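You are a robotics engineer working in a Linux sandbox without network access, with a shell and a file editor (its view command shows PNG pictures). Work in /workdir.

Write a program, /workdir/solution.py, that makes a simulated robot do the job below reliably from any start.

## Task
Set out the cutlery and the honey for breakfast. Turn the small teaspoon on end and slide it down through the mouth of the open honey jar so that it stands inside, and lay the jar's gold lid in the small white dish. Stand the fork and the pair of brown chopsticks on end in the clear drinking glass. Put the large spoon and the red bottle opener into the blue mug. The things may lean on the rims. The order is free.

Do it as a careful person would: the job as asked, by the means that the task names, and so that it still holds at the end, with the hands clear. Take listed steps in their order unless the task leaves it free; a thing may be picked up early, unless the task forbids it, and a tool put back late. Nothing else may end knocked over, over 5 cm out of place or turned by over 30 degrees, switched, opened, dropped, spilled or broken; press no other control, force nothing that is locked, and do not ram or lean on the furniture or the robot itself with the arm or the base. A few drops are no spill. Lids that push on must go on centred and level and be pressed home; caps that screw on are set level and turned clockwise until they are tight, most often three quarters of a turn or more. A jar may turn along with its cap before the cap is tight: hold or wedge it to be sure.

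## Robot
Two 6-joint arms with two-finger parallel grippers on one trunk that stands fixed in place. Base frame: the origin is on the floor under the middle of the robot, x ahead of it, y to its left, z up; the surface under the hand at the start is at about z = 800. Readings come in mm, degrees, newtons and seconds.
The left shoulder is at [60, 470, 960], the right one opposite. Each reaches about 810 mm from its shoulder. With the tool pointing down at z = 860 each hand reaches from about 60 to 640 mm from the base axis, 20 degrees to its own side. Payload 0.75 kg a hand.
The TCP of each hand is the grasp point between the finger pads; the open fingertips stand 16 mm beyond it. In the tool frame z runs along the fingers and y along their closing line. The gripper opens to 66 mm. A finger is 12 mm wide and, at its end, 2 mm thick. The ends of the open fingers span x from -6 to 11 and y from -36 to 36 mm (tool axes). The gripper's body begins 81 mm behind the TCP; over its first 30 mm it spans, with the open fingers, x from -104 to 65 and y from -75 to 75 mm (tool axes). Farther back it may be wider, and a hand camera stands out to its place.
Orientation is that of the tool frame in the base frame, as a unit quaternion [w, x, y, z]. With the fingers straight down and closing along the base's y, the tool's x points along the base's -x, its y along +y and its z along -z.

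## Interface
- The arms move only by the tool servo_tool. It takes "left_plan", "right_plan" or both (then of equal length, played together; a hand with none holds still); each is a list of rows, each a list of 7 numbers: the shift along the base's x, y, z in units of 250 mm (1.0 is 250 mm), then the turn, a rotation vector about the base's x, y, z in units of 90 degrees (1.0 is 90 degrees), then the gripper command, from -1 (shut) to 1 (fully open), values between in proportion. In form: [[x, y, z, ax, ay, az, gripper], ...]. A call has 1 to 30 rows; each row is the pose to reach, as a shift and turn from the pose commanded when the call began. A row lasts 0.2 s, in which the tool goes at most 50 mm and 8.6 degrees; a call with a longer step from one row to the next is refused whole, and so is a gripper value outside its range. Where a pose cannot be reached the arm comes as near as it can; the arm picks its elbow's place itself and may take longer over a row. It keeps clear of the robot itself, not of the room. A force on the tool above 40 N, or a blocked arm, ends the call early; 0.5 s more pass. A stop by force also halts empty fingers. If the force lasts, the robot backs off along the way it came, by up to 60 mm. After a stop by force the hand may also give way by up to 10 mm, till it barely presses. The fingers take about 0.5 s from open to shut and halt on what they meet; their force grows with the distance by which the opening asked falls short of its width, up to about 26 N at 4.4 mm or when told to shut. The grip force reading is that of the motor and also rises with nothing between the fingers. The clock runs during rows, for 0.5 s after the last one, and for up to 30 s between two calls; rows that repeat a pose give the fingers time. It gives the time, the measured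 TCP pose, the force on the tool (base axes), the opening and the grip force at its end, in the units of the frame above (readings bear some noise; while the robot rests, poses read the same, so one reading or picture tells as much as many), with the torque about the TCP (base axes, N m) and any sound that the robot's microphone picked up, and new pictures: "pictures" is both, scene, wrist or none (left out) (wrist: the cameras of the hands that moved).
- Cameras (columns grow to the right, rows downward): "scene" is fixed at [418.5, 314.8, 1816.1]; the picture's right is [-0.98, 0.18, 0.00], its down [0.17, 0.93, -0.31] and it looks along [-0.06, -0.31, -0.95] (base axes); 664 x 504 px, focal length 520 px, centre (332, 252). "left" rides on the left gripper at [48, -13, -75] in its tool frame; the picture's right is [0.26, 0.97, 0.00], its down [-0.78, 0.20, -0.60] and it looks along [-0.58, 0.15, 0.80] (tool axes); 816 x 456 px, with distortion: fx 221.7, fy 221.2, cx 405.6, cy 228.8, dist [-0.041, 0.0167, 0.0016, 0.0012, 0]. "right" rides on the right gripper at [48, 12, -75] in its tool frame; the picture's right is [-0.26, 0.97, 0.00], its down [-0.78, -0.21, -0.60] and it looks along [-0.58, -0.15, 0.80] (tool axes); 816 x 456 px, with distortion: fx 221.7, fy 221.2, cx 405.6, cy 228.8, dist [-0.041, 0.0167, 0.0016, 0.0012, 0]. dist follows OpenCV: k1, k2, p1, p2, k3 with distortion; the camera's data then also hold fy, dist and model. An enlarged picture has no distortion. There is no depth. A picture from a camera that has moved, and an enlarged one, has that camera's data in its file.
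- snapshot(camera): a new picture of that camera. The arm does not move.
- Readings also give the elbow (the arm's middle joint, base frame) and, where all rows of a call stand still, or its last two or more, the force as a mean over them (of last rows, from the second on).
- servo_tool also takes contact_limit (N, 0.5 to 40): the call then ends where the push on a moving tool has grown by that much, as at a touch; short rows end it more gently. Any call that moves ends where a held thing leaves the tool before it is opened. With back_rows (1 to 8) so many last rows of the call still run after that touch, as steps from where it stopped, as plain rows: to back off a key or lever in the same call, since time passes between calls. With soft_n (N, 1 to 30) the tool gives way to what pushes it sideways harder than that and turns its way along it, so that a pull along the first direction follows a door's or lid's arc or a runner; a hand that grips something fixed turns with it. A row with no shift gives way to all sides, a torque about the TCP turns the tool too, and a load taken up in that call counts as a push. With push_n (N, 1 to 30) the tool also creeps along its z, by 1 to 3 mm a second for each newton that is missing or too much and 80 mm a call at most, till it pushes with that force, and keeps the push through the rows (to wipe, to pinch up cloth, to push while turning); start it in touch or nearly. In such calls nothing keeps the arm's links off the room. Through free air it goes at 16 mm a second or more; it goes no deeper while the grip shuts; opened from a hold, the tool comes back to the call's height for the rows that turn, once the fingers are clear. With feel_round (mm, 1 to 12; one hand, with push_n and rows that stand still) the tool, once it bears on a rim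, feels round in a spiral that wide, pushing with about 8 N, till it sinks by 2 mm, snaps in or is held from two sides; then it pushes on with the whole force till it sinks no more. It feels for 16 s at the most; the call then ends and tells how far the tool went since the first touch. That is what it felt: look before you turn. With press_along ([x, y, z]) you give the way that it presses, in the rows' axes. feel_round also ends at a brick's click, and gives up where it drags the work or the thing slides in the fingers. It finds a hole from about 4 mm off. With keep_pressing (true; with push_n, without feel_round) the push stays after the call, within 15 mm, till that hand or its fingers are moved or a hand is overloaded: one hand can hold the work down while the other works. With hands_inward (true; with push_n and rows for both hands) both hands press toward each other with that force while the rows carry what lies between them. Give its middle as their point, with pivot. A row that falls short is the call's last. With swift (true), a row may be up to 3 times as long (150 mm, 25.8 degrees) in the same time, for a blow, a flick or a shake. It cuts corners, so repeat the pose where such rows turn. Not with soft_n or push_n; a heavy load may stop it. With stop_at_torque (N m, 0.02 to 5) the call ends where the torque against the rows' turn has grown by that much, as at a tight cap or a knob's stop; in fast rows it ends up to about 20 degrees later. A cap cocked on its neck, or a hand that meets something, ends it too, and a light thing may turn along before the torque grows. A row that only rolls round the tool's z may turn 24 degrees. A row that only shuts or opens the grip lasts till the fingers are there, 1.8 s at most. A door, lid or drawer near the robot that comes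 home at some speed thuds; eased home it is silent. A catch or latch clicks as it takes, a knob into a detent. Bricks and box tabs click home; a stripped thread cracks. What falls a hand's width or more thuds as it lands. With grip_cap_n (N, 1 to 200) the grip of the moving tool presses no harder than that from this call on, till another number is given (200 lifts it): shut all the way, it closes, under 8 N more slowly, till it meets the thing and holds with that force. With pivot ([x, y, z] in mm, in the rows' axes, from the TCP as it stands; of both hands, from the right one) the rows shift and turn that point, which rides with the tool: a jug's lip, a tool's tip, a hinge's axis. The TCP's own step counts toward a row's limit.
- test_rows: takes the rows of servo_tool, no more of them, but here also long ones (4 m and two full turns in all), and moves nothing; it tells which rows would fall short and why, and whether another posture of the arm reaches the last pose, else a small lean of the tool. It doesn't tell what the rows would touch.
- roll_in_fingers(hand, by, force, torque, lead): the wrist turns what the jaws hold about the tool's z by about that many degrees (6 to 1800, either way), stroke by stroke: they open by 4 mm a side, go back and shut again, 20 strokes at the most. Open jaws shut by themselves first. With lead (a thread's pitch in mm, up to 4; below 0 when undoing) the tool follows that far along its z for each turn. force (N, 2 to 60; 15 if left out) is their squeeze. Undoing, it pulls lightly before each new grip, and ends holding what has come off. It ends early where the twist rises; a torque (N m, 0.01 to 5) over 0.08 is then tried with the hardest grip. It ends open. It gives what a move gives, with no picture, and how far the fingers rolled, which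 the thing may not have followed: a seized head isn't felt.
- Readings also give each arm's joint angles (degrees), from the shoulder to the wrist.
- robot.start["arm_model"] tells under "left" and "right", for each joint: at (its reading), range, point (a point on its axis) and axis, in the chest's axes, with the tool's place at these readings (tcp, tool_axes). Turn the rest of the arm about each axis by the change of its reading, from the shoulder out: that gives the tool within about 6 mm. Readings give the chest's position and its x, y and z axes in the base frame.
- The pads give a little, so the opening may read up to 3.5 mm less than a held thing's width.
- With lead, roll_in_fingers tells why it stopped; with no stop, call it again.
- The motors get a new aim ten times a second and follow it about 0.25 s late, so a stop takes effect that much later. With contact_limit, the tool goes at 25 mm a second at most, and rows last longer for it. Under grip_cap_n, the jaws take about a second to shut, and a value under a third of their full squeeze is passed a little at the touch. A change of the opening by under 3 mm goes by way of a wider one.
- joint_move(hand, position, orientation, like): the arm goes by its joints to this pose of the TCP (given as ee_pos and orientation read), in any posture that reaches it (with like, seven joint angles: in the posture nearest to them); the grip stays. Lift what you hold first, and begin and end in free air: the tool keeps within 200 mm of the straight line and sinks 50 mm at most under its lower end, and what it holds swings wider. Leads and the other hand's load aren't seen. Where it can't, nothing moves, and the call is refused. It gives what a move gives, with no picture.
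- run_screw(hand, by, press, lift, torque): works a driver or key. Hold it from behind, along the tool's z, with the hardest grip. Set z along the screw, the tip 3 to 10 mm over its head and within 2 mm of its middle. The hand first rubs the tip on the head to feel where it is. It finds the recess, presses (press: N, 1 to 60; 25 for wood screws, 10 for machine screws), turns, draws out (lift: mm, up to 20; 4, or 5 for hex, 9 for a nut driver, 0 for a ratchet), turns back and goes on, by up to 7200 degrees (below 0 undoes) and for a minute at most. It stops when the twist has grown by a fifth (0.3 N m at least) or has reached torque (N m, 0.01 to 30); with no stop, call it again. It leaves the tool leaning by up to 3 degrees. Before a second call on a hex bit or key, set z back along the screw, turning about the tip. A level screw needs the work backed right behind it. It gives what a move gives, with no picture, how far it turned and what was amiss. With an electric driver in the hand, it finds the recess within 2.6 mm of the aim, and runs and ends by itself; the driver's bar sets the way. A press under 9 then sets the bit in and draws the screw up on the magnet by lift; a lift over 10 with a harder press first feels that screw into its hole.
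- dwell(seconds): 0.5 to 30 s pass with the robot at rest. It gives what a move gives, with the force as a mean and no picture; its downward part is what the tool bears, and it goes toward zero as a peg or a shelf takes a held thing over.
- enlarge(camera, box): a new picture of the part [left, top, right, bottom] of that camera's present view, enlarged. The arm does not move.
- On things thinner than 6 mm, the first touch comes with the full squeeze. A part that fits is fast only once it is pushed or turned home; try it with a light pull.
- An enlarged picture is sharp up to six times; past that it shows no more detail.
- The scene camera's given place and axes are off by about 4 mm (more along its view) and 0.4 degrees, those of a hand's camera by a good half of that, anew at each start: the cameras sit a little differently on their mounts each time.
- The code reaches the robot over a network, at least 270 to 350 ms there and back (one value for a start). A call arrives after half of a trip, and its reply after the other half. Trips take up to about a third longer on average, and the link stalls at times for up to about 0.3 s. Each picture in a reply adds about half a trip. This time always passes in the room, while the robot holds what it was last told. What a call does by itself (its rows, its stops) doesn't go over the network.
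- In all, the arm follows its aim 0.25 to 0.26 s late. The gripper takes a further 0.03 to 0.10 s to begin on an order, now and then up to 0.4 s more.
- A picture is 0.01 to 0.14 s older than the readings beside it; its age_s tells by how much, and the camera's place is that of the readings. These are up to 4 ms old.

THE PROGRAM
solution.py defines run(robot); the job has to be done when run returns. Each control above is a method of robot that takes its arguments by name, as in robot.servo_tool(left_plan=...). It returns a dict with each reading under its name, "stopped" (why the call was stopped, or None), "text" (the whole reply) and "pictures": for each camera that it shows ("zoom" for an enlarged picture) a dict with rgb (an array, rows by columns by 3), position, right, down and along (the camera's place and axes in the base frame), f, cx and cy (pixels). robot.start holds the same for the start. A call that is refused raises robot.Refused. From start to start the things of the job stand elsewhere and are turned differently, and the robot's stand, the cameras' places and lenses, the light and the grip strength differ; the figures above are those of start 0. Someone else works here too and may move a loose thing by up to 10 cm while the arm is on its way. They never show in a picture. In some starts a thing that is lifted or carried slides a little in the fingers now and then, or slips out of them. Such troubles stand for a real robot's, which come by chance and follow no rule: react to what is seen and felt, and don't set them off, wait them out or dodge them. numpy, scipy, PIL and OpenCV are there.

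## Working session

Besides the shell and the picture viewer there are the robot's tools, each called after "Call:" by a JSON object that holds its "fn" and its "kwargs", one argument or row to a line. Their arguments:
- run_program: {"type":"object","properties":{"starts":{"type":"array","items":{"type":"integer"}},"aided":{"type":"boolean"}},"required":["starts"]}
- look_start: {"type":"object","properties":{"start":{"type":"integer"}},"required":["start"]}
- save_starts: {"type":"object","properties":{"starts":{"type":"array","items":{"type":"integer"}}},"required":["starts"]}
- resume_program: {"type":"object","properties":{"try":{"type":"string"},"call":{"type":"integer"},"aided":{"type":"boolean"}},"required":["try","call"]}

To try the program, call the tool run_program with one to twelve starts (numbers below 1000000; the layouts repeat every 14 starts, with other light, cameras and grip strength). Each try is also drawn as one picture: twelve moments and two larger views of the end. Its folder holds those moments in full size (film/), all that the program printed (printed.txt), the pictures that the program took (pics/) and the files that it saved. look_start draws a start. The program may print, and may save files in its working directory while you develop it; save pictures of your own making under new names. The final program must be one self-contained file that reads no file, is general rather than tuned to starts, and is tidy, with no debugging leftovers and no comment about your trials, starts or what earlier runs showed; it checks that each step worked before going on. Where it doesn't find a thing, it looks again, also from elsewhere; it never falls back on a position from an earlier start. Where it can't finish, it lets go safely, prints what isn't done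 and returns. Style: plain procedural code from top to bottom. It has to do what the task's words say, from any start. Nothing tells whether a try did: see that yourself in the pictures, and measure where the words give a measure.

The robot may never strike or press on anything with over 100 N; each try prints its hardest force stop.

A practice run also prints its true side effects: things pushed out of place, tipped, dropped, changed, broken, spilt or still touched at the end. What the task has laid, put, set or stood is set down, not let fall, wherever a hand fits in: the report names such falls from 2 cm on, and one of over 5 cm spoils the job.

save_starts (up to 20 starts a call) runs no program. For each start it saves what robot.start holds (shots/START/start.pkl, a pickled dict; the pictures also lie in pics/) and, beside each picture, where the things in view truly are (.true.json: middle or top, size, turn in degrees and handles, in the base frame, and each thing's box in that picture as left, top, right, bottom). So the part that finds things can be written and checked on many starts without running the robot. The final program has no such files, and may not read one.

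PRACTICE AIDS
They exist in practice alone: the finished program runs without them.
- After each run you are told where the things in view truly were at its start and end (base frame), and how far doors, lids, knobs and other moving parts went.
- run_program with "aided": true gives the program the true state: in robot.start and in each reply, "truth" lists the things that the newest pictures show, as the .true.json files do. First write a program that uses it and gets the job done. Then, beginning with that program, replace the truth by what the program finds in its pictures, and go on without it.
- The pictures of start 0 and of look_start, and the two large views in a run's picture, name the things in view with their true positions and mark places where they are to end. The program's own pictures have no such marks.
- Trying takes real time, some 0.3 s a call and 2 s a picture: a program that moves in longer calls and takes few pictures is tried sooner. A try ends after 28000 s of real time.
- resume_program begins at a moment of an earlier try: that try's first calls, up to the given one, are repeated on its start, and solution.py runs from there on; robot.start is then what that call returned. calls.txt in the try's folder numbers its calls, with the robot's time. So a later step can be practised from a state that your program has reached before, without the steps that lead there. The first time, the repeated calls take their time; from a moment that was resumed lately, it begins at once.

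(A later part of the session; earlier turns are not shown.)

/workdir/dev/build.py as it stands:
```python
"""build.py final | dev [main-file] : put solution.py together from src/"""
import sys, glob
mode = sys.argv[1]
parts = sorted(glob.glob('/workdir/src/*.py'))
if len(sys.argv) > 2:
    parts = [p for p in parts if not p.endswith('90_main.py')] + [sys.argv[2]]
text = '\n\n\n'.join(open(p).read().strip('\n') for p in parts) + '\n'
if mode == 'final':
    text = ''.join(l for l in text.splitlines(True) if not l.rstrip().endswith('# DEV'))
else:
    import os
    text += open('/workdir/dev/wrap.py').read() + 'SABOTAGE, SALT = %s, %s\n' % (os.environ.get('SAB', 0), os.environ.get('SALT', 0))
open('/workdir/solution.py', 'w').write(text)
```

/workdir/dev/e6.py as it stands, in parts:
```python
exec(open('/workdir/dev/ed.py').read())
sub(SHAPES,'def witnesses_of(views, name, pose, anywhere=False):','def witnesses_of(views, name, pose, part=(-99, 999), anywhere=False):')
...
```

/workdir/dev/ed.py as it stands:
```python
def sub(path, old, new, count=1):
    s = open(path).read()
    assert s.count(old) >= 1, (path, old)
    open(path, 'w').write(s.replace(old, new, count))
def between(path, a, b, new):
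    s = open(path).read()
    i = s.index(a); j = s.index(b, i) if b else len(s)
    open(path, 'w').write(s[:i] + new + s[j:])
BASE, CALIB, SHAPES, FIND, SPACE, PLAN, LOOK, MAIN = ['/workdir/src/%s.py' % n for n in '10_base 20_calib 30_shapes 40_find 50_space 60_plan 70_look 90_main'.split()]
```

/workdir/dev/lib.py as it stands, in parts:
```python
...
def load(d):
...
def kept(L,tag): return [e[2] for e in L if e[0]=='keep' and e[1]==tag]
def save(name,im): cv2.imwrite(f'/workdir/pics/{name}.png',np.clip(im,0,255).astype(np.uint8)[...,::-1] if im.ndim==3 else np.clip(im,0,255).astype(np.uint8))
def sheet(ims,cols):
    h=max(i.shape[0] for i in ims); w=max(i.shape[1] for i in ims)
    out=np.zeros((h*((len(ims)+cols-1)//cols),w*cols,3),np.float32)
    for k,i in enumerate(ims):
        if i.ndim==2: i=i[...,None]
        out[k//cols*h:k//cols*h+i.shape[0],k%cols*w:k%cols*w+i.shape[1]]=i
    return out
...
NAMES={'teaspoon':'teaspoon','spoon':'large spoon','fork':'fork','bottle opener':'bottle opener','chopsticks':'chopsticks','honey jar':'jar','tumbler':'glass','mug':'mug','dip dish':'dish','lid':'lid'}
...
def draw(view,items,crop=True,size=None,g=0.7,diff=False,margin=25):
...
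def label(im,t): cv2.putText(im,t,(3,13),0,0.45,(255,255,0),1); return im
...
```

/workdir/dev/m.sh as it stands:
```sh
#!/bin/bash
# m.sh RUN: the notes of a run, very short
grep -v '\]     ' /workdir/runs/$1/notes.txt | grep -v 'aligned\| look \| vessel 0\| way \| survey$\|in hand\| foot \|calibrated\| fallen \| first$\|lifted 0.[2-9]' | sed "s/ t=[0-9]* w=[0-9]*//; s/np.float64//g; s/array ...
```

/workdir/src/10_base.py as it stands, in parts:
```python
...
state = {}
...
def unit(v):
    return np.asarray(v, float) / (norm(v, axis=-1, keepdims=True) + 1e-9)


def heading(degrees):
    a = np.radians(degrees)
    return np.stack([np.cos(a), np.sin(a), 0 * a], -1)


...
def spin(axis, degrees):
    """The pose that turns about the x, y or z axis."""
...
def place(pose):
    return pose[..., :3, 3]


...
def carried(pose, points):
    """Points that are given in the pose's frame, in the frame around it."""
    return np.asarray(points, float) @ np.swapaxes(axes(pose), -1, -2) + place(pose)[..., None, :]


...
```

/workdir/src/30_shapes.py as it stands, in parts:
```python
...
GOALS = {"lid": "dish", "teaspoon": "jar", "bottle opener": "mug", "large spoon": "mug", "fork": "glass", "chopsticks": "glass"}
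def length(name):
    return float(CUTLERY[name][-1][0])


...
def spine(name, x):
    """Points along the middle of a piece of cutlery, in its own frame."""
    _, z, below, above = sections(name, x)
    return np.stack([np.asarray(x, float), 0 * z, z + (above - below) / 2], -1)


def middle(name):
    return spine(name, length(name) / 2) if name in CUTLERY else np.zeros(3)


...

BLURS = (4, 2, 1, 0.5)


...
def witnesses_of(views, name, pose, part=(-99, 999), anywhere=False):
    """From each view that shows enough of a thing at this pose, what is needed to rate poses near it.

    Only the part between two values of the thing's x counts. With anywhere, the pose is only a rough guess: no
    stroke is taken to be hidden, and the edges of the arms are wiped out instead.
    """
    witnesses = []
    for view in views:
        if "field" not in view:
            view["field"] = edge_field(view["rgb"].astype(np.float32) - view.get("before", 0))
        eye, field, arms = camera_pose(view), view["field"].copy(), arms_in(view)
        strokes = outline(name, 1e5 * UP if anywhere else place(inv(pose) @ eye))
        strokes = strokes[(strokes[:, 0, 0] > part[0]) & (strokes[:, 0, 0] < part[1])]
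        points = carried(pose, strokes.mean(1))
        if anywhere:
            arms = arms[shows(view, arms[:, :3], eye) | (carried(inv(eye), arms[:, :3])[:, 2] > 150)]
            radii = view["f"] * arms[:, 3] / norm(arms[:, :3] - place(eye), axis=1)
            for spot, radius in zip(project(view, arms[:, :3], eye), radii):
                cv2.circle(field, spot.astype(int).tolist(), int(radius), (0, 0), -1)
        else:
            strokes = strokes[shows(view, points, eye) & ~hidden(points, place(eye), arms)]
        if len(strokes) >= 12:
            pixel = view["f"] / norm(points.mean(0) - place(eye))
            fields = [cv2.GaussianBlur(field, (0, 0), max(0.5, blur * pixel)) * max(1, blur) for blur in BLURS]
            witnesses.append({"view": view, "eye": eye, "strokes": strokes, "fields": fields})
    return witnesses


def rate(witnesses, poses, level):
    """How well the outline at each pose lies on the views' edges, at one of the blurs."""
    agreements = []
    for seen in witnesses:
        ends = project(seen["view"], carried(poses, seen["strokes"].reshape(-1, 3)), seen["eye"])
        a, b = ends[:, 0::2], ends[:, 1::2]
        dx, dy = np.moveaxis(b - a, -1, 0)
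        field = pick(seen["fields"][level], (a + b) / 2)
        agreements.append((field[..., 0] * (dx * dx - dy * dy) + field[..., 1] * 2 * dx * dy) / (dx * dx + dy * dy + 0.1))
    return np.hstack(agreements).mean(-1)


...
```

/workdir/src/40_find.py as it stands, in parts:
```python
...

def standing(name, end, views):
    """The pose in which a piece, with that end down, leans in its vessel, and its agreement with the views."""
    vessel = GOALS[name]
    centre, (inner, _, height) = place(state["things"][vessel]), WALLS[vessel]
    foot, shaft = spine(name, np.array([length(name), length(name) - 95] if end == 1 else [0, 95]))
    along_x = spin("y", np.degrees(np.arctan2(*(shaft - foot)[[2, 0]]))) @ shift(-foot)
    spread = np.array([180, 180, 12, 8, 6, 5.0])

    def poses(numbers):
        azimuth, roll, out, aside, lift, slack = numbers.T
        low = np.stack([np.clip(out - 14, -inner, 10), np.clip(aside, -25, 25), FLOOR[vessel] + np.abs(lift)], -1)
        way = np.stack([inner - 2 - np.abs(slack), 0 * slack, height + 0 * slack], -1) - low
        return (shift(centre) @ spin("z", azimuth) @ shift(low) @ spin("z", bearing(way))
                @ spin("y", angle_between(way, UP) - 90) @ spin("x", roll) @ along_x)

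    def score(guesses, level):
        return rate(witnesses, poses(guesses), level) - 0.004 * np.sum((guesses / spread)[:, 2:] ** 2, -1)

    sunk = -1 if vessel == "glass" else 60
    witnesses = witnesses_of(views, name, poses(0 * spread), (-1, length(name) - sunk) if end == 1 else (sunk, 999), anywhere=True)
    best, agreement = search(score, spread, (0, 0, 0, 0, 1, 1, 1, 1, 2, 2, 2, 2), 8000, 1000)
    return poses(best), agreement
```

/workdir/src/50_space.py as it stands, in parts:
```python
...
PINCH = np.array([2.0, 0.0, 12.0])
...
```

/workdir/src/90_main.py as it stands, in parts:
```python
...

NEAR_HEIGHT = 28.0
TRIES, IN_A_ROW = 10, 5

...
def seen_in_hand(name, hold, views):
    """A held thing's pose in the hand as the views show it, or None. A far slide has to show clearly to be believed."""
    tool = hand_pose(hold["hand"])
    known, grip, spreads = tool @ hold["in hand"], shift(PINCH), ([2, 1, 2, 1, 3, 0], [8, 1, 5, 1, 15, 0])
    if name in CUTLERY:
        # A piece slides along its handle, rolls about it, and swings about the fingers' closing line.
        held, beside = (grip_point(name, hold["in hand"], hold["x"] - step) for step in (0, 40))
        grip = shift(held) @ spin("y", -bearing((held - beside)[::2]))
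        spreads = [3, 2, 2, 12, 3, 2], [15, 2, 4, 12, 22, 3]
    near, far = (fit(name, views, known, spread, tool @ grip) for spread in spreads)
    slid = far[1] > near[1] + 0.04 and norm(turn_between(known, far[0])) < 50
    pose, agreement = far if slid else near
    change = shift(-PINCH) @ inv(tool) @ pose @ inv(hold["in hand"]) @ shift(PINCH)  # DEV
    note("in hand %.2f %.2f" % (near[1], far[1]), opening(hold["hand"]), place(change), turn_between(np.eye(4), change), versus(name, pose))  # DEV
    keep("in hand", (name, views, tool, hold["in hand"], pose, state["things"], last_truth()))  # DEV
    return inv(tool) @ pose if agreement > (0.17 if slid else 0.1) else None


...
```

View /workdir/pics/a.png

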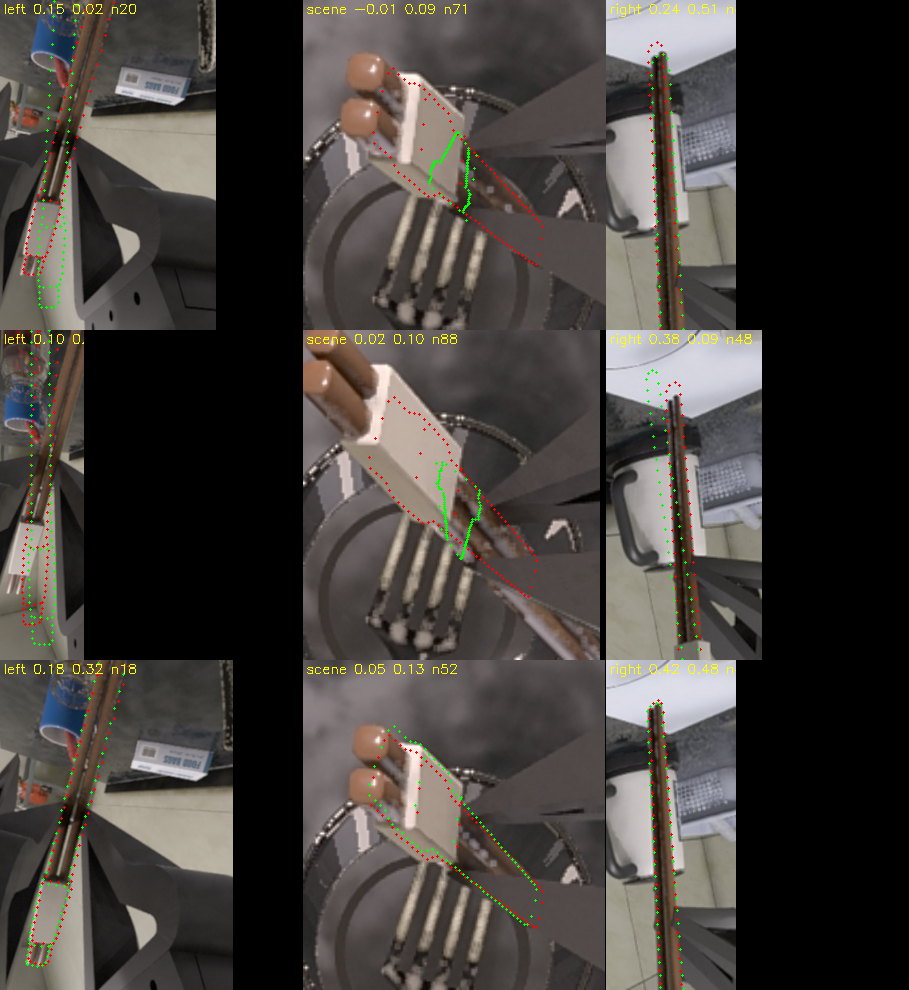

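```bash
cd /workdir && python3 - <<'E'
exec(open('/workdir/dev/ed.py').read())
sub(SHAPES,'''            witnesses.append({"view": view, "eye": eye, "strokes": strokes, "fields": fields})
''','''            witnesses.append({"view": view, "eye": eye, "strokes": strokes, "fields": fields,
                              "lengths": pixel * norm(strokes[:, 0] - strokes[:, 1], axis=1)})
''')
sub(SHAPES,'''        agreements.append((field[..., 0] * (dx * dx - dy * dy) + field[..., 1] * 2 * dx * dy) / (dx * dx + dy * dy + 0.1))
''','''        # A stroke that is seen nearly end on counts for little.
        size = np.maximum(dx * dx + dy * dy, (SHORT * seen["lengths"]) ** 2) + 0.1
        agreements.append((field[..., 0] * (dx * dx - dy * dy) + field[..., 1] * 2 * dx * dy) / size)
''')
sub(SHAPES,'BLURS = (4, 2, 1, 0.5)','BLURS = (4, 2, 1, 0.5)\nSHORT = 0.3')
sub(MAIN,'spreads = [3, 2, 2, 12, 3, 2], [15, 2, 4, 12, 22, 3]','spreads = [3, 2, 2, ROLL, 3, 2], [15, 2, 4, ROLL, 22, 3]')
sub(MAIN,'NEAR_HEIGHT = 28.0','NEAR_HEIGHT = 28.0\nROLL = 12')
E
cat > dev/t61.py <<'E'
exec(open('/workdir/dev/lib.py').read())
def note(*a,**k): pass
S={}; VAR=eval(sys.argv[1])
for d in sys.argv[2:]:
    L=load(d); state['errors']=kept(L,'errors')[-1]; prev=None; K=kept(L,'in hand'); del L
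    for name,views,tool,old,pose,things,truth in K:
        if name in('lid',): continue
        state['things']=things; hand=views[0]['camera']; hand_pose=lambda h: tool; opening=lambda h: 0
        if prev is None or min(np.abs(p-old).max() for p in prev)>1e-3: ih={v:old for v in VAR}
        prev=inv(tool)@pose,old
        t=[t for t in truth if NAMES.get(t['name'])==name and 'centre' in t][0]; m=[t for t in truth if NAMES.get(t['name'])==GOALS[name] and ('top' in t or name in('fork','chopsticks','teaspoon'))][0]
        c=np.array(t['centre']); up=(tool@old)[2,0]>0
        if name=='chopsticks': dn=(heading(t['yaw'])*np.cos(np.radians(t['tilt']))*(-1 if up else 1))
        else: h=np.array(t['handles'][0]); dn=unit(h-c)*(1 if (h[2]<c[2]) else -1)
        foot=(c+dn*length(name)/2)[:2]-(m.get('top') or m['centre'])[:2]
        row=[]
        for v in VAR:
            SHORT,ROLL=v
            x=np.linspace(0,length(name),200); x=x[norm(carried(ih[v],spine(name,x))-PINCH,axis=1).argmin()]
            new=seen_in_hand(name,{'hand':hand,'in hand':ih[v],'x':x},views)
            if new is not None: ih[v]=new
            p=tool@ih[v]
            row.append(np.r_[carried(p,[spine(name,0. if up else length(name))])[0,:2]-place(things[GOALS[name]])[:2]-foot,carried(p,[middle(name)])[0,2]-c[2],new is None])
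        S.setdefault(name,[]).append((d,np.array(row)))
        for v in views: v.pop('field',0)
pickle.dump(S,open('/tmp/ih_%s.pk'%sys.argv[2],'wb'))
E
cat > dev/t63.py <<'E'
import pickle,glob,numpy as np
np.set_printoptions(precision=1,suppress=True,linewidth=200)
S={}
for f in glob.glob('/tmp/ih_*.pk'):
    for k,v in pickle.load(open(f,'rb')).items(): S.setdefault(k,[]).extend(v)
for n,s in S.items():
    A=np.array([r for d,r in s]); e=np.linalg.norm(A[...,:2],axis=-1)
    print(n,len(A),'median',np.median(e,0),'mean',e.mean(0),'max',e.max(0),'z>7',(abs(A[...,2])>7).sum(0),'none',A[...,3].sum(0))
    for (d,r),x in zip(s,e):
        if x.max()>(8 if n=='teaspoon' else 16) and np.ptp(x)>5 or r[:,3].any(): print('    ',d,x,r[:,2],r[:,3])
E
V="[(0,2),(0,12),(0.3,2),(0.3,6),(0.3,12),(0.5,12)]"
OMP_NUM_THREADS=1 python3 dev/t61.py "$V" 011_start5 011_start12 011_start9 011_start0 010_start16 010_start18 013_start25 013_start26 013_start27 013_start28 > /tmp/a.txt 2>&1 &
OMP_NUM_THREADS=1 python3 dev/t61.py "$V" 010_start21 010_start19 010_start20 010_start22 010_start23 010_start31 013_start29 013_start30 013_start32 013_start33 > /tmp/b.txt 2>&1; wait; cat /tmp/a.txt /tmp/b.txt | cut -c1-200; python3 dev/t63.py
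```

```text
Still running in the background as job /tmp/bash_jobs.1000/15bb6bbaf79d (pid 5886).
```

```bash
cat /tmp/bash_jobs.1000/15bb6bbaf79d/stdout /tmp/bash_jobs.1000/15bb6bbaf79d/stderr | cut -c1-220
```

```text
teaspoon 35 median [2.5 3.1 2.7 2.7 3.1 2.7] mean [2.9 3.4 3.  3.1 3.4 3.2] max [11.1  9.5  8.9  9.8  9.5 10.8] z>7 [1 0 0 0 0 1] none [0. 0. 0. 0. 0. 0.]
     010_start21 [ 3.7  7.2  4.4  8.6  7.8 10.8] [-4.  -0.3 -0.6 -0.9 -0.5 -1.4] [0. 0. 0. 0. 0. 0.]
     013_start30 [11.1  4.7  2.9  2.6  1.8  1.7] [ 0.9 -2.   2.1  2.1  1.4  0.8] [0. 0. 0. 0. 0. 0.]
     013_start30 [6.3 6.2 8.9 9.8 5.  2.7] [-7.8 -5.9 -5.5 -5.2 -4.9 -7.6] [0. 0. 0. 0. 0. 0.]
     013_start27 [2.5 8.6 2.5 2.5 2.3 2.4] [ 1.  -1.9  1.   0.7  0.9  0.5] [0. 0. 0. 0. 0. 0.]
     013_start28 [4.4 9.5 6.  4.5 9.5 8.3] [ 4.8 -0.6  3.6  4.7 -0.6 -0. ] [0. 0. 0. 0. 0. 0.]
bottle opener 40 median [8.7 8.3 8.7 8.8 8.4 8.6] mean [8.3 7.8 8.3 8.2 8.1 7.9] max [11.3 12.8 11.8 12.  11.2 11.3] z>7 [0 0 0 0 0 0] none [0. 0. 0. 0. 0. 0.]
large spoon 47 median [8.6 8.9 8.3 8.4 8.6 8.5] mean [ 9.7 10.8  8.6  8.9  9.   9.1] max [24.8 38.4 35.7 29.7 17.3 20.2] z>7 [0 0 1 1 0 0] none [0. 0. 1. 1. 0. 0.]
     011_start12 [19.7  8.9  5.8  6.1  8.9  9. ] [-2.7 -2.7 -2.9 -2.9 -2.6 -2.6] [0. 0. 0. 0. 0. 0.]
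     011_start12 [23.3 29.6 35.7 29.7 17.3 18. ] [ 2.9 -0.3 -5.8 -5.2  2.2  1.9] [0. 0. 1. 1. 0. 0.]
     011_start12 [24.8 36.4  2.1  9.1 16.6 20.2] [ 1.9 -3.2 -7.8 -7.2 -5.2 -0.3] [0. 0. 0. 0. 0. 0.]
     011_start12 [18.5 38.4  3.9 10.5  8.4 15.5] [ 0.2 -1.1 -3.  -4.1 -5.1  0.2] [0. 0. 0. 0. 0. 0.]
     011_start12 [10.1 32.8  4.3 11.8  5.4 16.2] [ 1.5  0.1  0.9 -2.3 -4.3  2.7] [0. 0. 0. 0. 0. 0.]
fork 41 median [4.  4.  3.8 3.5 3.5 3.3] mean [3.9 3.9 3.7 3.7 3.7 3.5] max [9.1 8.7 8.1 8.5 7.1 8.2] z>7 [0 0 1 1 2 0] none [0. 0. 0. 0. 0. 0.]
chopsticks 44 median [2.2 2.4 1.9 2.  1.8 1.8] mean [5.9 6.1 5.3 5.5 5.5 5.4] max [77.6 77.9 77.6 77.5 77.6 78.3] z>7 [0 0 0 1 0 0] none [0. 0. 0. 0. 0. 0.]
```

```bash
cd /workdir && python3 - <<'E'
exec(open('/workdir/dev/ed.py').read())
sub(SHAPES,'\nSHORT = 0.3','')
sub(SHAPES,'(SHORT * seen','(0.3 * seen')
sub(MAIN,'\nROLL = 12','')
sub(MAIN,'spreads = [3, 2, 2, ROLL, 3, 2], [15, 2, 4, ROLL, 22, 3]','spreads = [3, 2, 2, 7, 3, 2], [15, 2, 4, 7, 22, 3]')
import pickle,glob,numpy as np
for f in glob.glob('/tmp/ih_*.pk'):
    for d,r in pickle.load(open(f,'rb'))['chopsticks']:
        if np.linalg.norm(r[3,:2])>8: print(d,r[3].round(1))
E
cat dev/t53.py | head -30; grep -h "in vessel" runs/013_*/notes.txt | sed 's/.*in vessel//' | sort | awk '{printf "%s;", $0}' | sed 's/  */ /g; s/err//g'
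```

```text
011_start5 [-77.5  -0.2   0.1   0. ]
011_start5 [-77.5  -1.1  -0.9   0. ]
exec(open('/workdir/dev/lib.py').read())
def note(*a,**k): pass
def centre(n,p): return carried(p,[middle(n)])[0,:2]
for f in sorted(glob.glob('/workdir/dev/data/*.pkl'))[int(sys.argv[1])::2]:
    D=pickle.load(open(f,'rb')); state['errors']=D['errors']; top=top_view(D['tiles']); T=D['truth']; known={}; row=[]
    for n in CONVINCING:
        true=None; false=(0,0,0,None); k=0
        for p,r in candidates(n,top,SEARCH_AREA)[:14]:
            if not telltale(n,top,p)[0] or explained(n,p,top,known): continue
            good=norm(centre(n,p)-centre(n,T[n]))<22
            if good and true is not None or (not good and k>=3): continue
            if not good and norm(centre(n,p)-centre(n,T[n]))<60: continue
            p,a=fit(n,D['tiles'],p,lying_spread(n,3))
            if good: true=(a,r,k,p)
            else: false=max(false,(a+r,a,r,p),key=lambda x:x[0]); k+=1
        if true: known[n]=true[3]
        if not true or true[0]+true[1]-false[0]<0.25 or true[2]>0:
            row.append('%s %s / %.2f %.2f at %s'%(n[:5],'%.2f %.2f #%d'%true[:3] if true else 'MISSED',false[1],false[2],false[3] is not None and centre(n,false[3]).round()))
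    print(f[18:-4],*row,sep=' | ',flush=True)
 bottle opener 0.23 [-5.8 -2.7 -1.8]; bottle opener 0.23 [12.6 -0.4 -0.1]; bottle opener 0.24 [ 5. -1. 0.2]; bottle opener 0.28 [-1.3 3.5 -3.6]; bottle opener 0.31 [ 0.4 6.1 -0.5]; bottle opener 0.33 [-1.4 -0.7 -0.6]; bottle opener 0.34 [-0.5 -1.7 -0.7]; bottle opener 0.34 [-4.8 -4.8 -1.6]; chopsticks 0.19 [ 3.4 0.7 16.5]; chopsticks 0.20 [ 3.5 -0.4 4.2]; chopsticks 0.20 [-1.4 2.5 -1.7]; chopsticks 0.20 [1.2 4.5 0.5]; chopsticks 0.21 [ 2. -0.2 -0.1]; chopsticks 0.21 [ 9.2 -0.3 -0.9]; chopsticks 0.21 [-5.1 0.4 -1.1]; chopsticks 0.25 [-1.3 2.3 1.4]; fork 0.18 [-3.7 0.2 0.4]; fork 0.19 [-0.3 3.2 -0.1]; fork 0.21 [-0.3 1.2 1.4]; fork 0.21 [-3.9 -1.6 0.1]; fork 0.22 [4.1 0.6 1. ]; fork 0.23 [-5.4 -3.3 -1.3]; fork 0.23 [11. 2.3 0.2]; fork 0.24 [-1.9 -1.9 -1.5]; large spoon 0.13 [45.4 7.3 18.4]; large spoon 0.14 [47.6 3.7 16. ]; large spoon 0.15 [10.4 4.5 0.8]; large spoon 0.15 [17.5 5.2 -0.3]; large spoon 0.17 [-4.8 0.8 1.4]; large spoon 0.19 [-8.5 0.3 -0.9]; large spoon 0.21 [-2.9 3.1 1.8]; large spoon 0.21 [4.2 2.3 0.9]; large spoon 0.25 [-0.3 -1.4 0.2]; lid 0.37 [ 7.3 2.3 -2.5]; lid 0.37 [12.7 2. -1.5]; lid 0.38 [-2.5 3.9 -0.2]; lid 0.39 [-4.1 0.5 -0.3]; lid 0.40 [ 1.9 -1.9 -1.2]; lid 0.41 [ 1.6 0.2 -2.6]; lid 0.43 [-3. -2.5 0.2]; lid 0.44 [ 0.3 2. -2.8]; teaspoon 0.14 [ 1.8 2.3 -0.8]; teaspoon 0.15 [-7.4 -0.1 1. ]; teaspoon 0.16 [-1. -0.7 0.4]; teaspoon 0.16 [3. 4. 2.6]; teaspoon 0.18 [1.3 5.4 3.3]; teaspoon 0.19 [-3.4 2.1 0.2]; teaspoon 0.19 [-7.5 1.8 -1.1]; teaspoon 0.20 [-4.1 -5.8 -3.5]; teaspoon 0.21 [13.9 -0.4 0.7];
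```

```bash
cd /workdir && cat > dev/t64.py <<'E'
exec(open('/workdir/dev/lib.py').read())
L=load(sys.argv[1]); state['errors']=kept(L,'errors')[-1]; ims=[]
for name,end,views,things,pose,truth in kept(L,'in vessel'):
    if name!=sys.argv[2]: continue
    state['things']=things
    print([{a:b for a,b in t.items() if a in('centre','yaw','tilt','foot_top_z')} for t in truth if NAMES.get(t['name'])==name])
    R=[standing(name,end,views) for _ in range(3)]; print([(carried(p,[middle(name)])[0],round(float(a),3)) for p,a in R])
    for v in views:
        ims.append(label(draw(v,[(name,pose,(255,0,0)),(name,max(R,key=lambda r:r[1])[0],(0,255,0)),(GOALS[name],things[GOALS[name]],(255,255,0))],size=(400,330),margin=70),v['camera']))
save('a',sheet(ims,3))
E
OMP_NUM_THREADS=1 python3 dev/t64.py 013_start32 "large spoon"
```

```text
[{'centre': [570.0, -200.0, 881.0], 'yaw': 124.0, 'tilt': 48, 'foot_top_z': [803.0, 959.0]}]
[(array([ 619.3, -216.8,  898. ]), 0.121), (array([ 617.6, -219.4,  899.5]), 0.117), (array([ 626.8, -211.2,  899. ]), 0.118)]
[{'centre': [570.0, -200.0, 881.0], 'yaw': 124.0, 'tilt': 48, 'foot_top_z': [803.0, 959.0]}]
[(array([ 621.2, -192.8,  895.8]), 0.126), (array([ 620.8, -192.7,  895.5]), 0.127), (array([ 621.6, -193.3,  895.8]), 0.125)]
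```

View /workdir/pics/a.png

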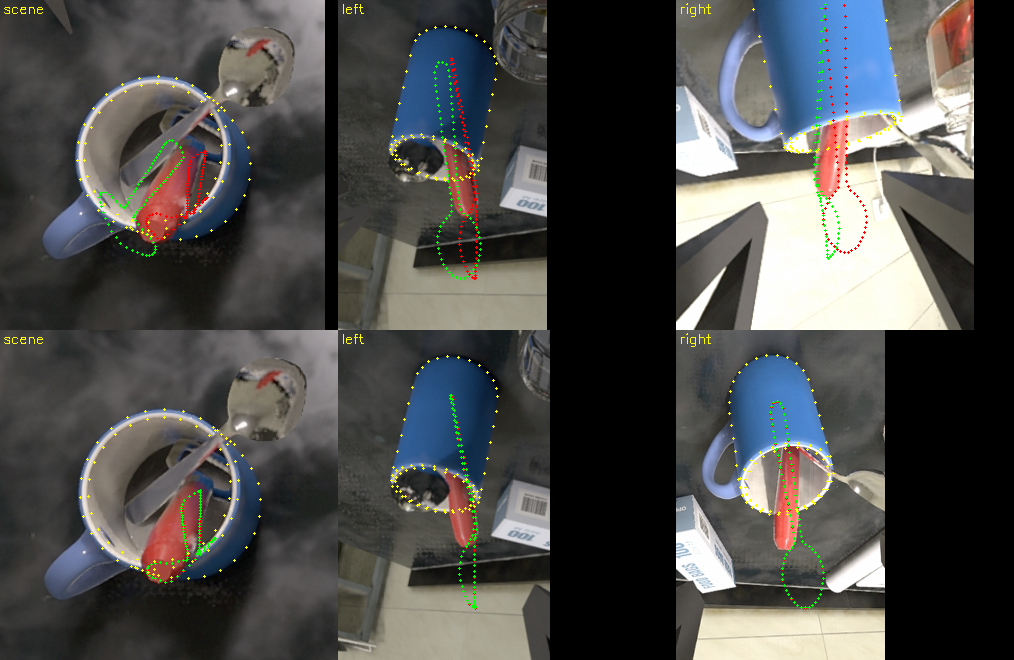

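```bash
cd /workdir && cat > dev/t65.py <<'E'
exec(open('/workdir/dev/lib.py').read())
src=open('/workdir/src/40_find.py').read(); src=src[src.index('def standing'):]
src=src.replace('def standing(name, end, views):','def sector(name, end, views, az, wide, N):').replace('[180, 180,','[wide, 180,').replace('spin("z", azimuth)','spin("z", az + azimuth)').replace('8000, 1000','*N')
exec(src)
def ctr(name,p): return carried(p,[middle(name)])[0]
for d in sys.argv[1:]:
  L=load(d); state['errors']=kept(L,'errors')[-1]; K=kept(L,'in vessel'); del L
  for name,end,views,things,pose,truth in K:
    if name=='lid': continue
    state['things']=things
    t=[t for t in truth if NAMES.get(t['name'])==name and 'centre' in t][0]; m=[t for t in truth if NAMES.get(t['name'])==GOALS[name] and ('top' in t or name in('fork','chopsticks','teaspoon'))][0]
    c=np.array(t['centre'])[:2]-(m.get('top') or m['centre'])[:2]+place(things[GOALS[name]])[:2]
    t0=time.process_time(); p,a=standing(name,end,views); t1=time.process_time()
    R=[sector(name,end,views,az,25,(1500,300)) for az in range(0,360,60)]; q,b=max(R,key=lambda r:r[1]); t2=time.process_time()
    e,f=norm(ctr(name,p)[:2]-c),norm(ctr(name,q)[:2]-c)
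    if max(e,f)>9 or min(a,b)<0.14 or abs(a-b)>0.02: print(d,name,end,'one %.2f e%.0f  sectors %.2f e%.0f'%(a,e,b,f),'%.1f %.1f s'%(t1-t0,t2-t1),np.array([r[1] for r in R])*100,flush=True)
E
OMP_NUM_THREADS=1 python3 dev/t65.py 013_start32 013_start25 013_start26 013_start27 013_start28 > /tmp/a.txt 2>&1 &
OMP_NUM_THREADS=1 python3 dev/t65.py 013_start29 013_start30 013_start33 010_start21 010_start16 > /tmp/b.txt 2>&1; wait; cat /tmp/a.txt /tmp/b.txt | cut -c1-200
```

```text
013_start32 teaspoon 1 one 0.12 e7  sectors 0.13 e6 2.3 3.4 s [12.4 12.6 12.4  0.1  1.7  4.9]
013_start32 teaspoon 1 one 0.16 e6  sectors 0.14 e11 1.7 3.0 s [14.  14.3 14.2  9.3 11.2  7.8]
013_start32 large spoon -1 one 0.12 e52  sectors 0.12 e48 1.7 3.0 s [10.6 12.  11.9  6.2  6.  10.9]
013_start32 large spoon -1 one 0.12 e49  sectors 0.13 e7 1.5 2.4 s [12.6 12.5 13.2  9.2 10.9 10. ]
013_start26 large spoon -1 one 0.15 e16  sectors 0.16 e12 2.0 3.4 s [15.8 15.4 13.1  9.6 11.9 10. ]
013_start27 large spoon 1 one 0.15 e9  sectors 0.15 e9 1.4 2.3 s [15.1 12.5 10.6  5.6 14.2 15.2]
013_start29 bottle opener 1 one 0.31 e1  sectors 0.34 e1 1.7 2.8 s [34.2 32.5 21.  11.7 32.  34.1]
013_start29 large spoon -1 one 0.22 e20  sectors 0.21 e21 2.4 3.0 s [21.4 19.8 10.  13.6  7.  20.7]
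013_start29 chopsticks 1 one 0.18 e1  sectors 0.22 e1 2.4 5.0 s [ 9.4  8.3 15.  21.6 22.  17.1]
010_start16 chopsticks 1 one 0.21 e13  sectors 0.21 e12 2.3 3.6 s [14.2 13.9 12.5 20.4 21.4 20.5]
```

```bash
cd /workdir && rm -f dev/data/spoon_in_hand.pk /tmp/ih_* && rm -rf runs/00[2-7]_* && python3 dev/build.py dev && mkdir -p old/src_014 && cp src/* old/src_014/
```

```text
(no output)
```

Call:
{"fn": "run_program", "kwargs": {
  "starts": [34,35,36,37,38,39,40,41,42,43,44,45],
  "aided": true
}}

```text
start 34: the simulator could not run this start; take another

start 35: the simulator could not run this start; take another

start 36: the program ran to its end; ended at 801 s after 285 calls; force stops 0; side effects: none; picture: runs/014_start36/film.png
truly, at the start (base frame, mm): teaspoon middle [442.0, -117.0, 807.0], turned 48.0 degrees; honey jar top [555.0, -66.0, 804.0], turned -82.0 degrees; fork middle [380.0, 120.0, 811.0], turned -90.0 degrees; tumbler top [450.0, 65.0, 812.0], turned 99.0 degrees; chopsticks middle [290.0, 32.0, 804.0], turned 117.0 degrees; bottle opener middle [309.0, -313.0, 812.0], turned -82.0 degrees; mug top [547.0, -294.0, 807.0], turned -156.0 degrees; spoon middle [380.0, -320.0, 809.0], turned -90.0 degrees; lid middle [310.0, 250.0, 807.0], turned -90.0 degrees; dip dish middle [426.0, 300.0, 815.0], turned -80.0 degrees; tumbler middle [450.0, 65.0, 846.0], turned 99.0 degrees; mug middle [531.0, -301.0, 847.0], turned -156.0 degrees; honey jar middle [555.0, -66.0, 848.0], turned -82.0 degrees
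truly, at the end (base frame, mm): teaspoon middle [567.0, -65.0, 870.0], turned -161.0 degrees; honey jar top [555.0, -66.0, 804.0], turned -82.0 degrees; fork middle [481.0, 61.0, 890.0], turned 172.0 degrees; tumbler top [450.0, 65.0, 812.0], turned 99.0 degrees; chopsticks middle [494.0, 76.0, 908.0], turned -167.0 degrees; bottle opener middle [552.0, -292.0, 870.0], turned -126.0 degrees; mug top [547.0, -294.0, 807.0], turned -156.0 degrees; spoon middle [558.0, -266.0, 881.0], turned 49.0 degrees; lid middle [424.0, 300.0, 818.0], turned -77.0 degrees; dip dish middle [426.0, 300.0, 815.0], turned -80.0 degrees; mug middle [531.0, -301.0, 847.0], turned -156.0 degrees
truly, parts that move: kitchen scale tare button slides from 0 (shut) to 2 (open) mm: -0 at the start, -0 to -0 on the way, -0 at the end; kettle switch turns from 0 (shut) to 14 (open) degrees: 0 at the start, 0 to 0 on the way, 0 at the end; carton flap turns from 0 (shut) to 170 (open) degrees: 0 at the start, 0 to 0 on the way, 0 at the end; front dust tab turns from 0 (shut) to 150 (open) degrees: -0 at the start, -0 to -0 on the way, -0 at the end
Done: everything is in its place.

start 37: the simulator could not run this start; take another

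start 38: the simulator could not run this start; take another

start 39: the simulator could not run this start; take another

start 40: the program did not end by itself; ended at 78 s after 38 calls; force stops 0; side effects: none; picture: runs/014_start40/film.png
truly, at the start (base frame, mm): teaspoon middle [380.0, -100.0, 807.0], turned -90.0 degrees; honey jar top [623.0, -80.0, 804.0], turned -143.0 degrees; fork middle [338.0, 169.0, 811.0], turned 0.0 degrees; tumbler top [467.0, 43.0, 812.0], turned -95.0 degrees; chopsticks middle [290.0, 17.0, 804.0], turned -109.0 degrees; bottle opener middle [283.0, -205.0, 812.0], turned -126.0 degrees; mug top [572.0, -303.0, 807.0], turned 81.0 degrees; spoon middle [360.0, -318.0, 809.0], turned 0.0 degrees; lid middle [310.0, 250.0, 807.0], turned -90.0 degrees; dip dish middle [431.0, 299.0, 815.0], turned 150.0 degrees; tumbler middle [467.0, 43.0, 846.0], turned -95.0 degrees; honey jar middle [623.0, -80.0, 848.0], turned -143.0 degrees; mug middle [575.0, -285.0, 847.0], turned 81.0 degrees
truly, at the end (base frame, mm): teaspoon middle [380.0, -100.0, 807.0], turned -90.0 degrees; honey jar top [623.0, -80.0, 804.0], turned -143.0 degrees; fork middle [338.0, 169.0, 811.0], turned 0.0 degrees; tumbler top [467.0, 43.0, 812.0], turned -95.0 degrees; chopsticks middle [290.0, 17.0, 804.0], turned -109.0 degrees; bottle opener middle [283.0, -205.0, 812.0], turned -126.0 degrees; mug top [572.0, -303.0, 807.0], turned 81.0 degrees; spoon middle [360.0, -318.0, 809.0], turned 0.0 degrees; lid middle [310.0, 250.0, 807.0], turned -90.0 degrees; dip dish middle [431.0, 299.0, 815.0], turned 150.0 degrees; mug middle [575.0, -285.0, 847.0], turned 81.0 degrees
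truly, parts that move: kitchen scale tare button slides from 0 (shut) to 2 (open) mm: -0 at the start, -0 to -0 on the way, -0 at the end; kettle switch turns from 0 (shut) to 14 (open) degrees: 0 at the start, 0 to 0 on the way, 0 at the end; carton flap turns from 0 (shut) to 170 (open) degrees: 0 at the start, 0 to 0 on the way, 0 at the end; front dust tab turns from 0 (shut) to 150 (open) degrees: -0 at the start, -0 to -0 on the way, -0 at the end

start 41: the simulator could not run this start; take another

start 42: the simulator could not run this start; take another

start 43: the program ran to its end; ended at 4228 s after 1108 calls; force stops 0; side effects: none; picture: runs/014_start43/film.png
truly, at the start (base frame, mm): teaspoon middle [289.0, -149.0, 807.0], turned 25.0 degrees; honey jar top [547.0, -120.0, 804.0], turned -168.0 degrees; fork middle [366.0, 91.0, 811.0], turned -91.0 degrees; tumbler top [444.0, 37.0, 812.0], turned 108.0 degrees; chopsticks middle [313.0, 59.0, 804.0], turned 94.0 degrees; bottle opener middle [290.0, -304.0, 812.0], turned 119.0 degrees; mug top [566.0, -241.0, 807.0], turned 23.0 degrees; spoon middle [433.0, -332.0, 809.0], turned -83.0 degrees; lid middle [310.0, 250.0, 807.0], turned -90.0 degrees; dip dish middle [419.0, 322.0, 815.0], turned 36.0 degrees; tumbler middle [444.0, 37.0, 846.0], turned 108.0 degrees; honey jar middle [547.0, -120.0, 848.0], turned -168.0 degrees; mug middle [582.0, -234.0, 847.0], turned 23.0 degrees
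truly, at the end (base frame, mm): teaspoon middle [241.0, -139.0, 799.0], turned -8.0 degrees; honey jar top [547.0, -120.0, 804.0], turned -168.0 degrees; fork middle [474.0, 29.0, 890.0], turned 164.0 degrees; tumbler top [444.0, 37.0, 812.0], turned 108.0 degrees; chopsticks middle [479.0, 19.0, 909.0], turned 167.0 degrees; bottle opener middle [576.0, -241.0, 872.0], turned 179.0 degrees; mug top [566.0, -241.0, 807.0], turned 23.0 degrees; spoon middle [580.0, -269.0, 883.0], turned -40.0 degrees; lid middle [418.0, 322.0, 818.0], turned -67.0 degrees; dip dish middle [419.0, 322.0, 815.0], turned 37.0 degrees; mug middle [582.0, -234.0, 847.0], turned 23.0 degrees
truly, parts that move: kitchen scale tare button slides from 0 (shut) to 2 (open) mm: -0 at the start, -0 to -0 on the way, -0 at the end; kettle switch turns from 0 (shut) to 14 (open) degrees: 0 at the start, 0 to 0 on the way, 0 at the end; carton flap turns from 0 (shut) to 170 (open) degrees: 0 at the start, 0 to 0 on the way, 0 at the end; front dust tab turns from 0 (shut) to 150 (open) degrees: -0 at the start, -0 to -0 on the way, -0 at the end
Not done: teaspoon into the jar.

start 44: the program ran to its end; ended at 790 s after 284 calls; force stops 0; side effects: none; picture: runs/014_start44/film.png
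truly, at the start (base frame, mm): teaspoon middle [500.0, -136.0, 807.0], turned 79.0 degrees; honey jar top [596.0, -60.0, 804.0], turned 61.0 degrees; fork middle [480.0, 170.0, 811.0], turned -90.0 degrees; tumbler top [579.0, 87.0, 812.0], turned -94.0 degrees; chopsticks middle [375.0, 136.0, 804.0], turned 80.0 degrees; bottle opener middle [375.0, -194.0, 812.0], turned 79.0 degrees; mug top [619.0, -190.0, 807.0], turned -8.0 degrees; spoon middle [532.0, -284.0, 809.0], turned -1.0 degrees; lid middle [410.0, 300.0, 807.0], turned -90.0 degrees; dip dish middle [560.0, 270.0, 815.0], turned -90.0 degrees; honey jar middle [596.0, -60.0, 848.0], turned 61.0 degrees; tumbler middle [579.0, 87.0, 846.0], turned -94.0 degrees; mug middle [637.0, -192.0, 847.0], turned -8.0 degrees
truly, at the end (base frame, mm): teaspoon middle [609.0, -59.0, 871.0], turned -176.0 degrees; honey jar top [596.0, -60.0, 804.0], turned 61.0 degrees; fork middle [610.0, 88.0, 890.0], turned -179.0 degrees; tumbler top [579.0, 87.0, 812.0], turned -94.0 degrees; chopsticks middle [591.0, 48.0, 903.0], turned 107.0 degrees; bottle opener middle [622.0, -195.0, 870.0], turned 171.0 degrees; mug top [619.0, -190.0, 807.0], turned -7.0 degrees; spoon middle [649.0, -184.0, 882.0], turned -8.0 degrees; lid middle [560.0, 267.0, 817.0], turned -90.0 degrees; dip dish middle [560.0, 268.0, 815.0], turned -89.0 degrees
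truly, parts that move: kitchen scale tare button slides from 0 (shut) to 2 (open) mm: -0 at the start, -0 to -0 on the way, -0 at the end; kettle switch turns from 0 (shut) to 14 (open) degrees: 0 at the start, 0 to 0 on the way, 0 at the end; carton flap turns from 0 (shut) to 170 (open) degrees: 0 at the start, 0 to 0 on the way, 0 at the end; front dust tab turns from 0 (shut) to 150 (open) degrees: -0 at the start, -0 to -0 on the way, -0 at the end
Done: everything is in its place.

start 45: the simulator could not run this start; take another
```

```bash
cd /workdir; free -m; ls runs | grep 014; ls -la runs/014_start40 | head -20; tail -3 runs/014_start40/notes.txt runs/014_start40/printed.txt | cut -c1-200; for s in 36 43 44; do tail -1 runs/014_start$s/notes.txt; done; tail -qn1 runs/013_*/notes.txt;  dev/m.sh 014_start43 | head -50
```

```text
               total        used        free      shared  buff/cache   available
Mem:            3987         362        3560          13         293        3624
Swap:              0           0           0
014_start34
014_start35
014_start36
014_start37
014_start38
014_start39
014_start40
014_start41
014_start42
014_start43
014_start44
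014_start45
total 25536
drwxr-xr-x  4 agent agent     4096 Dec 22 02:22 .
drwxr-xr-x 41 agent agent     4096 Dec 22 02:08 ..
-rw-r--r--  1 agent agent      731 Jan  1  1970 calls.txt
drwxr-xr-x  2 agent agent     4096 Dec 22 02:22 film
-rw-r--r--  1 agent agent  1213032 Jan  1  1970 film.png
-rw-r--r--  1 agent agent 24816408 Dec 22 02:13 log.pkl
-rw-r--r--  1 agent agent      360 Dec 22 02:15 notes.txt
drwxr-xr-x  2 agent agent     4096 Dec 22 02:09 pics
-rw-r--r--  1 agent agent        0 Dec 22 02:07 printed.txt
-rw-r--r--  1 agent agent    88754 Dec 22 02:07 solution.py
[285 t=790 w=2213]  spent joint 2/4s enlar 96/322s servo 145/771s snaps 42/139s cpu 199 MB 506
[1108 t=4228 w=6909]  spent joint 2/5s enlar 417/1410s servo 558/3337s snaps 131/415s cpu 969 MB 496
[284 t=779 w=2232]  spent joint 2/4s enlar 96/332s servo 144/768s snaps 42/147s cpu 196 MB 492
[281 t=674 w=1537]  spent joint 2/5s enlar 96/200s servo 141/611s snaps 42/93s cpu 262 MB 521
[278 t=628 w=1471]  spent joint 2/5s enlar 96/177s servo 138/572s snaps 42/88s cpu 266 MB 528
[336 t=771 w=1703]  spent joint 2/5s enlar 107/219s servo 182/739s snaps 45/98s cpu 277 MB 518
[340 t=810 w=1810]  spent joint 2/5s enlar 112/233s servo 181/771s snaps 45/98s cpu 322 MB 518
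[275 t=645 w=1530]  spent joint 2/5s enlar 96/199s servo 135/616s snaps 42/91s cpu 260 MB 527
[375 t=864 w=1954]  spent joint 2/6s enlar 124/255s servo 198/893s snaps 51/110s cpu 322 MB 527
[325 t=794 w=1743]  spent joint 2/4s enlar 111/235s servo 168/747s snaps 44/100s cpu 313 MB 527
[352 t=845 w=1789]  spent joint 2/5s enlar 123/239s servo 181/798s snaps 46/100s cpu 314 MB 520
[39] lid t 0 r 0 b 0 e0 x 0 left c 0.2
[51] shut 58.4 59.0
[69] in vessel lid 0.37 err[-1.4 1.5 -4.9]
[75] strays []
[78] teaspoon e1 x 18 t 6 r 180 b 0 right c 2.7
[91] shut 8.2 9.4
[94] stopped servo_tool stopped in row 15 right the held thing left the tool; the commanded pose is now the me
[106] examined teaspoon 0.21 3 [ 8.8 -1.2 -56.6] err[-2.5 1.5 7.4]
[113] examined teaspoon 0.22 3 [ 8.8 0.2 -56.6] err[-2.2 1.4 7.5]
[128] examined teaspoon 0.23 3 [ 8.7 0. -56.6] err[-2.1 1.4 7.3]
[135] examined teaspoon 0.22 2 [ 8.9 -0.6 -56.6] err[-2.1 1.4 7.5]
[142] in vessel teaspoon 0.01 err[319.8 30.6 78.5]
[159] examined teaspoon 0.22 7 [ 4.6 26.5 -50.6] err[470.6 304.3 7.5]
[176] examined teaspoon 0.19 11 [-5.5 1.2 57. ] err[ 75.1 -197.8 12.7]
[195] examined teaspoon 0.23 2 [ 8.9 0.2 -56.6] err[-2.1 1.5 7.5]
[202] examined teaspoon 0.22 3 [ 8.9 -0.3 -56.6] err[-2.1 1.4 7.6]
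[202] survey missing teaspoon
[212] examined teaspoon 0.22 2 [ 8.8 -0.3 -56.6] err[-2. 1.3 7.3]
[227] examined teaspoon 0.22 3 [ 8.9 0.1 -56.6] err[-2.2 1.5 7.6]
[234] in vessel teaspoon 0.01 err[321.7 28.2 80.9]
[251] examined teaspoon 0.22 4 [ -1.9 -31.2 48. ] err[459.8 317.6 8.4]
[277] examined teaspoon 0.23 3 [ 8.8 0.1 -56.6] err[-2. 1.4 7.4]
[277] survey missing teaspoon
[287] examined teaspoon 0.22 3 [ 8.7 -0.7 -56.6] err[-2.2 1.4 7.3]
[302] examined teaspoon 0.23 3 [ 8.6 0.1 -56.6] err[-2.2 1.4 7.2]
[309] in vessel teaspoon 0.01 err[321.3 28.9 81.5]
[324] examined teaspoon 0.22 9 [ 4.3 22.4 -52.6] err[469.6 317.9 8.3]
[334] examined teaspoon 0.22 8 [ 3.9 24.9 -51.4] err[470.9 304.3 7.7]
[360] examined teaspoon 0.23 3 [ 8.9 -0.2 -56.6] err[-2.2 1.4 7.5]
[360] survey missing teaspoon
[370] examined teaspoon 0.22 3 [ 7.9 -3.5 -56.7] err[-2.7 1.3 6.2]
[385] examined teaspoon 0.22 3 [ 9.1 -0.2 -56.6] err[-2.1 1.5 8.1]
[392] in vessel teaspoon 0.02 err[321. 29. 77.2]
[407] examined teaspoon 0.24 6 [ 7.4 38.3 -42. ] err[465.5 281. 11.3]
[407] survey teas[465.5 281. 11.3]
[407] teaspoon no plan None False
[417] examined teaspoon 0.23 3 [ 7.8 -5.3 -56.5] err[-2.8 1.3 6.2]
[432] examined teaspoon 0.22 3 [ 8.7 -0. -56.6] err[-2.2 1.5 7.3]
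[439] in vessel teaspoon 0.01 err[320. 30. 79.]
[456] examined teaspoon 0.22 4 [ 10.7 27.2 -49.3] err[464. 303.1 11.9]
[463] examined teaspoon 0.23 7 [ 4.5 25.8 -51. ] err[469.8 316.3 7.5]
[489] examined teaspoon 0.22 3 [ 8.9 -0.1 -56.6] err[-2.1 1.4 7.6]
[489] survey missing teaspoon
[489] bottle opener e1 x 30 t 14 r 0 b 0 right c 0.6
[500] shut 22.1 23.6
[521] in vessel bottle opener 0.32 err[-0.8 -0.1 -0.6]
[526] strays []
[536] examined teaspoon 0.22 3 [ 7.8 -5.9 -56.5] err[-2.6 1.3 6.2]
[551] examined teaspoon 0.22 3 [ 9.1 0.3 -56.6] err[-2.2 1.5 7.8]
[558] in vessel teaspoon 0.03 err[312. 1.7 84.3]tail: option used in invalid context -- 3
```

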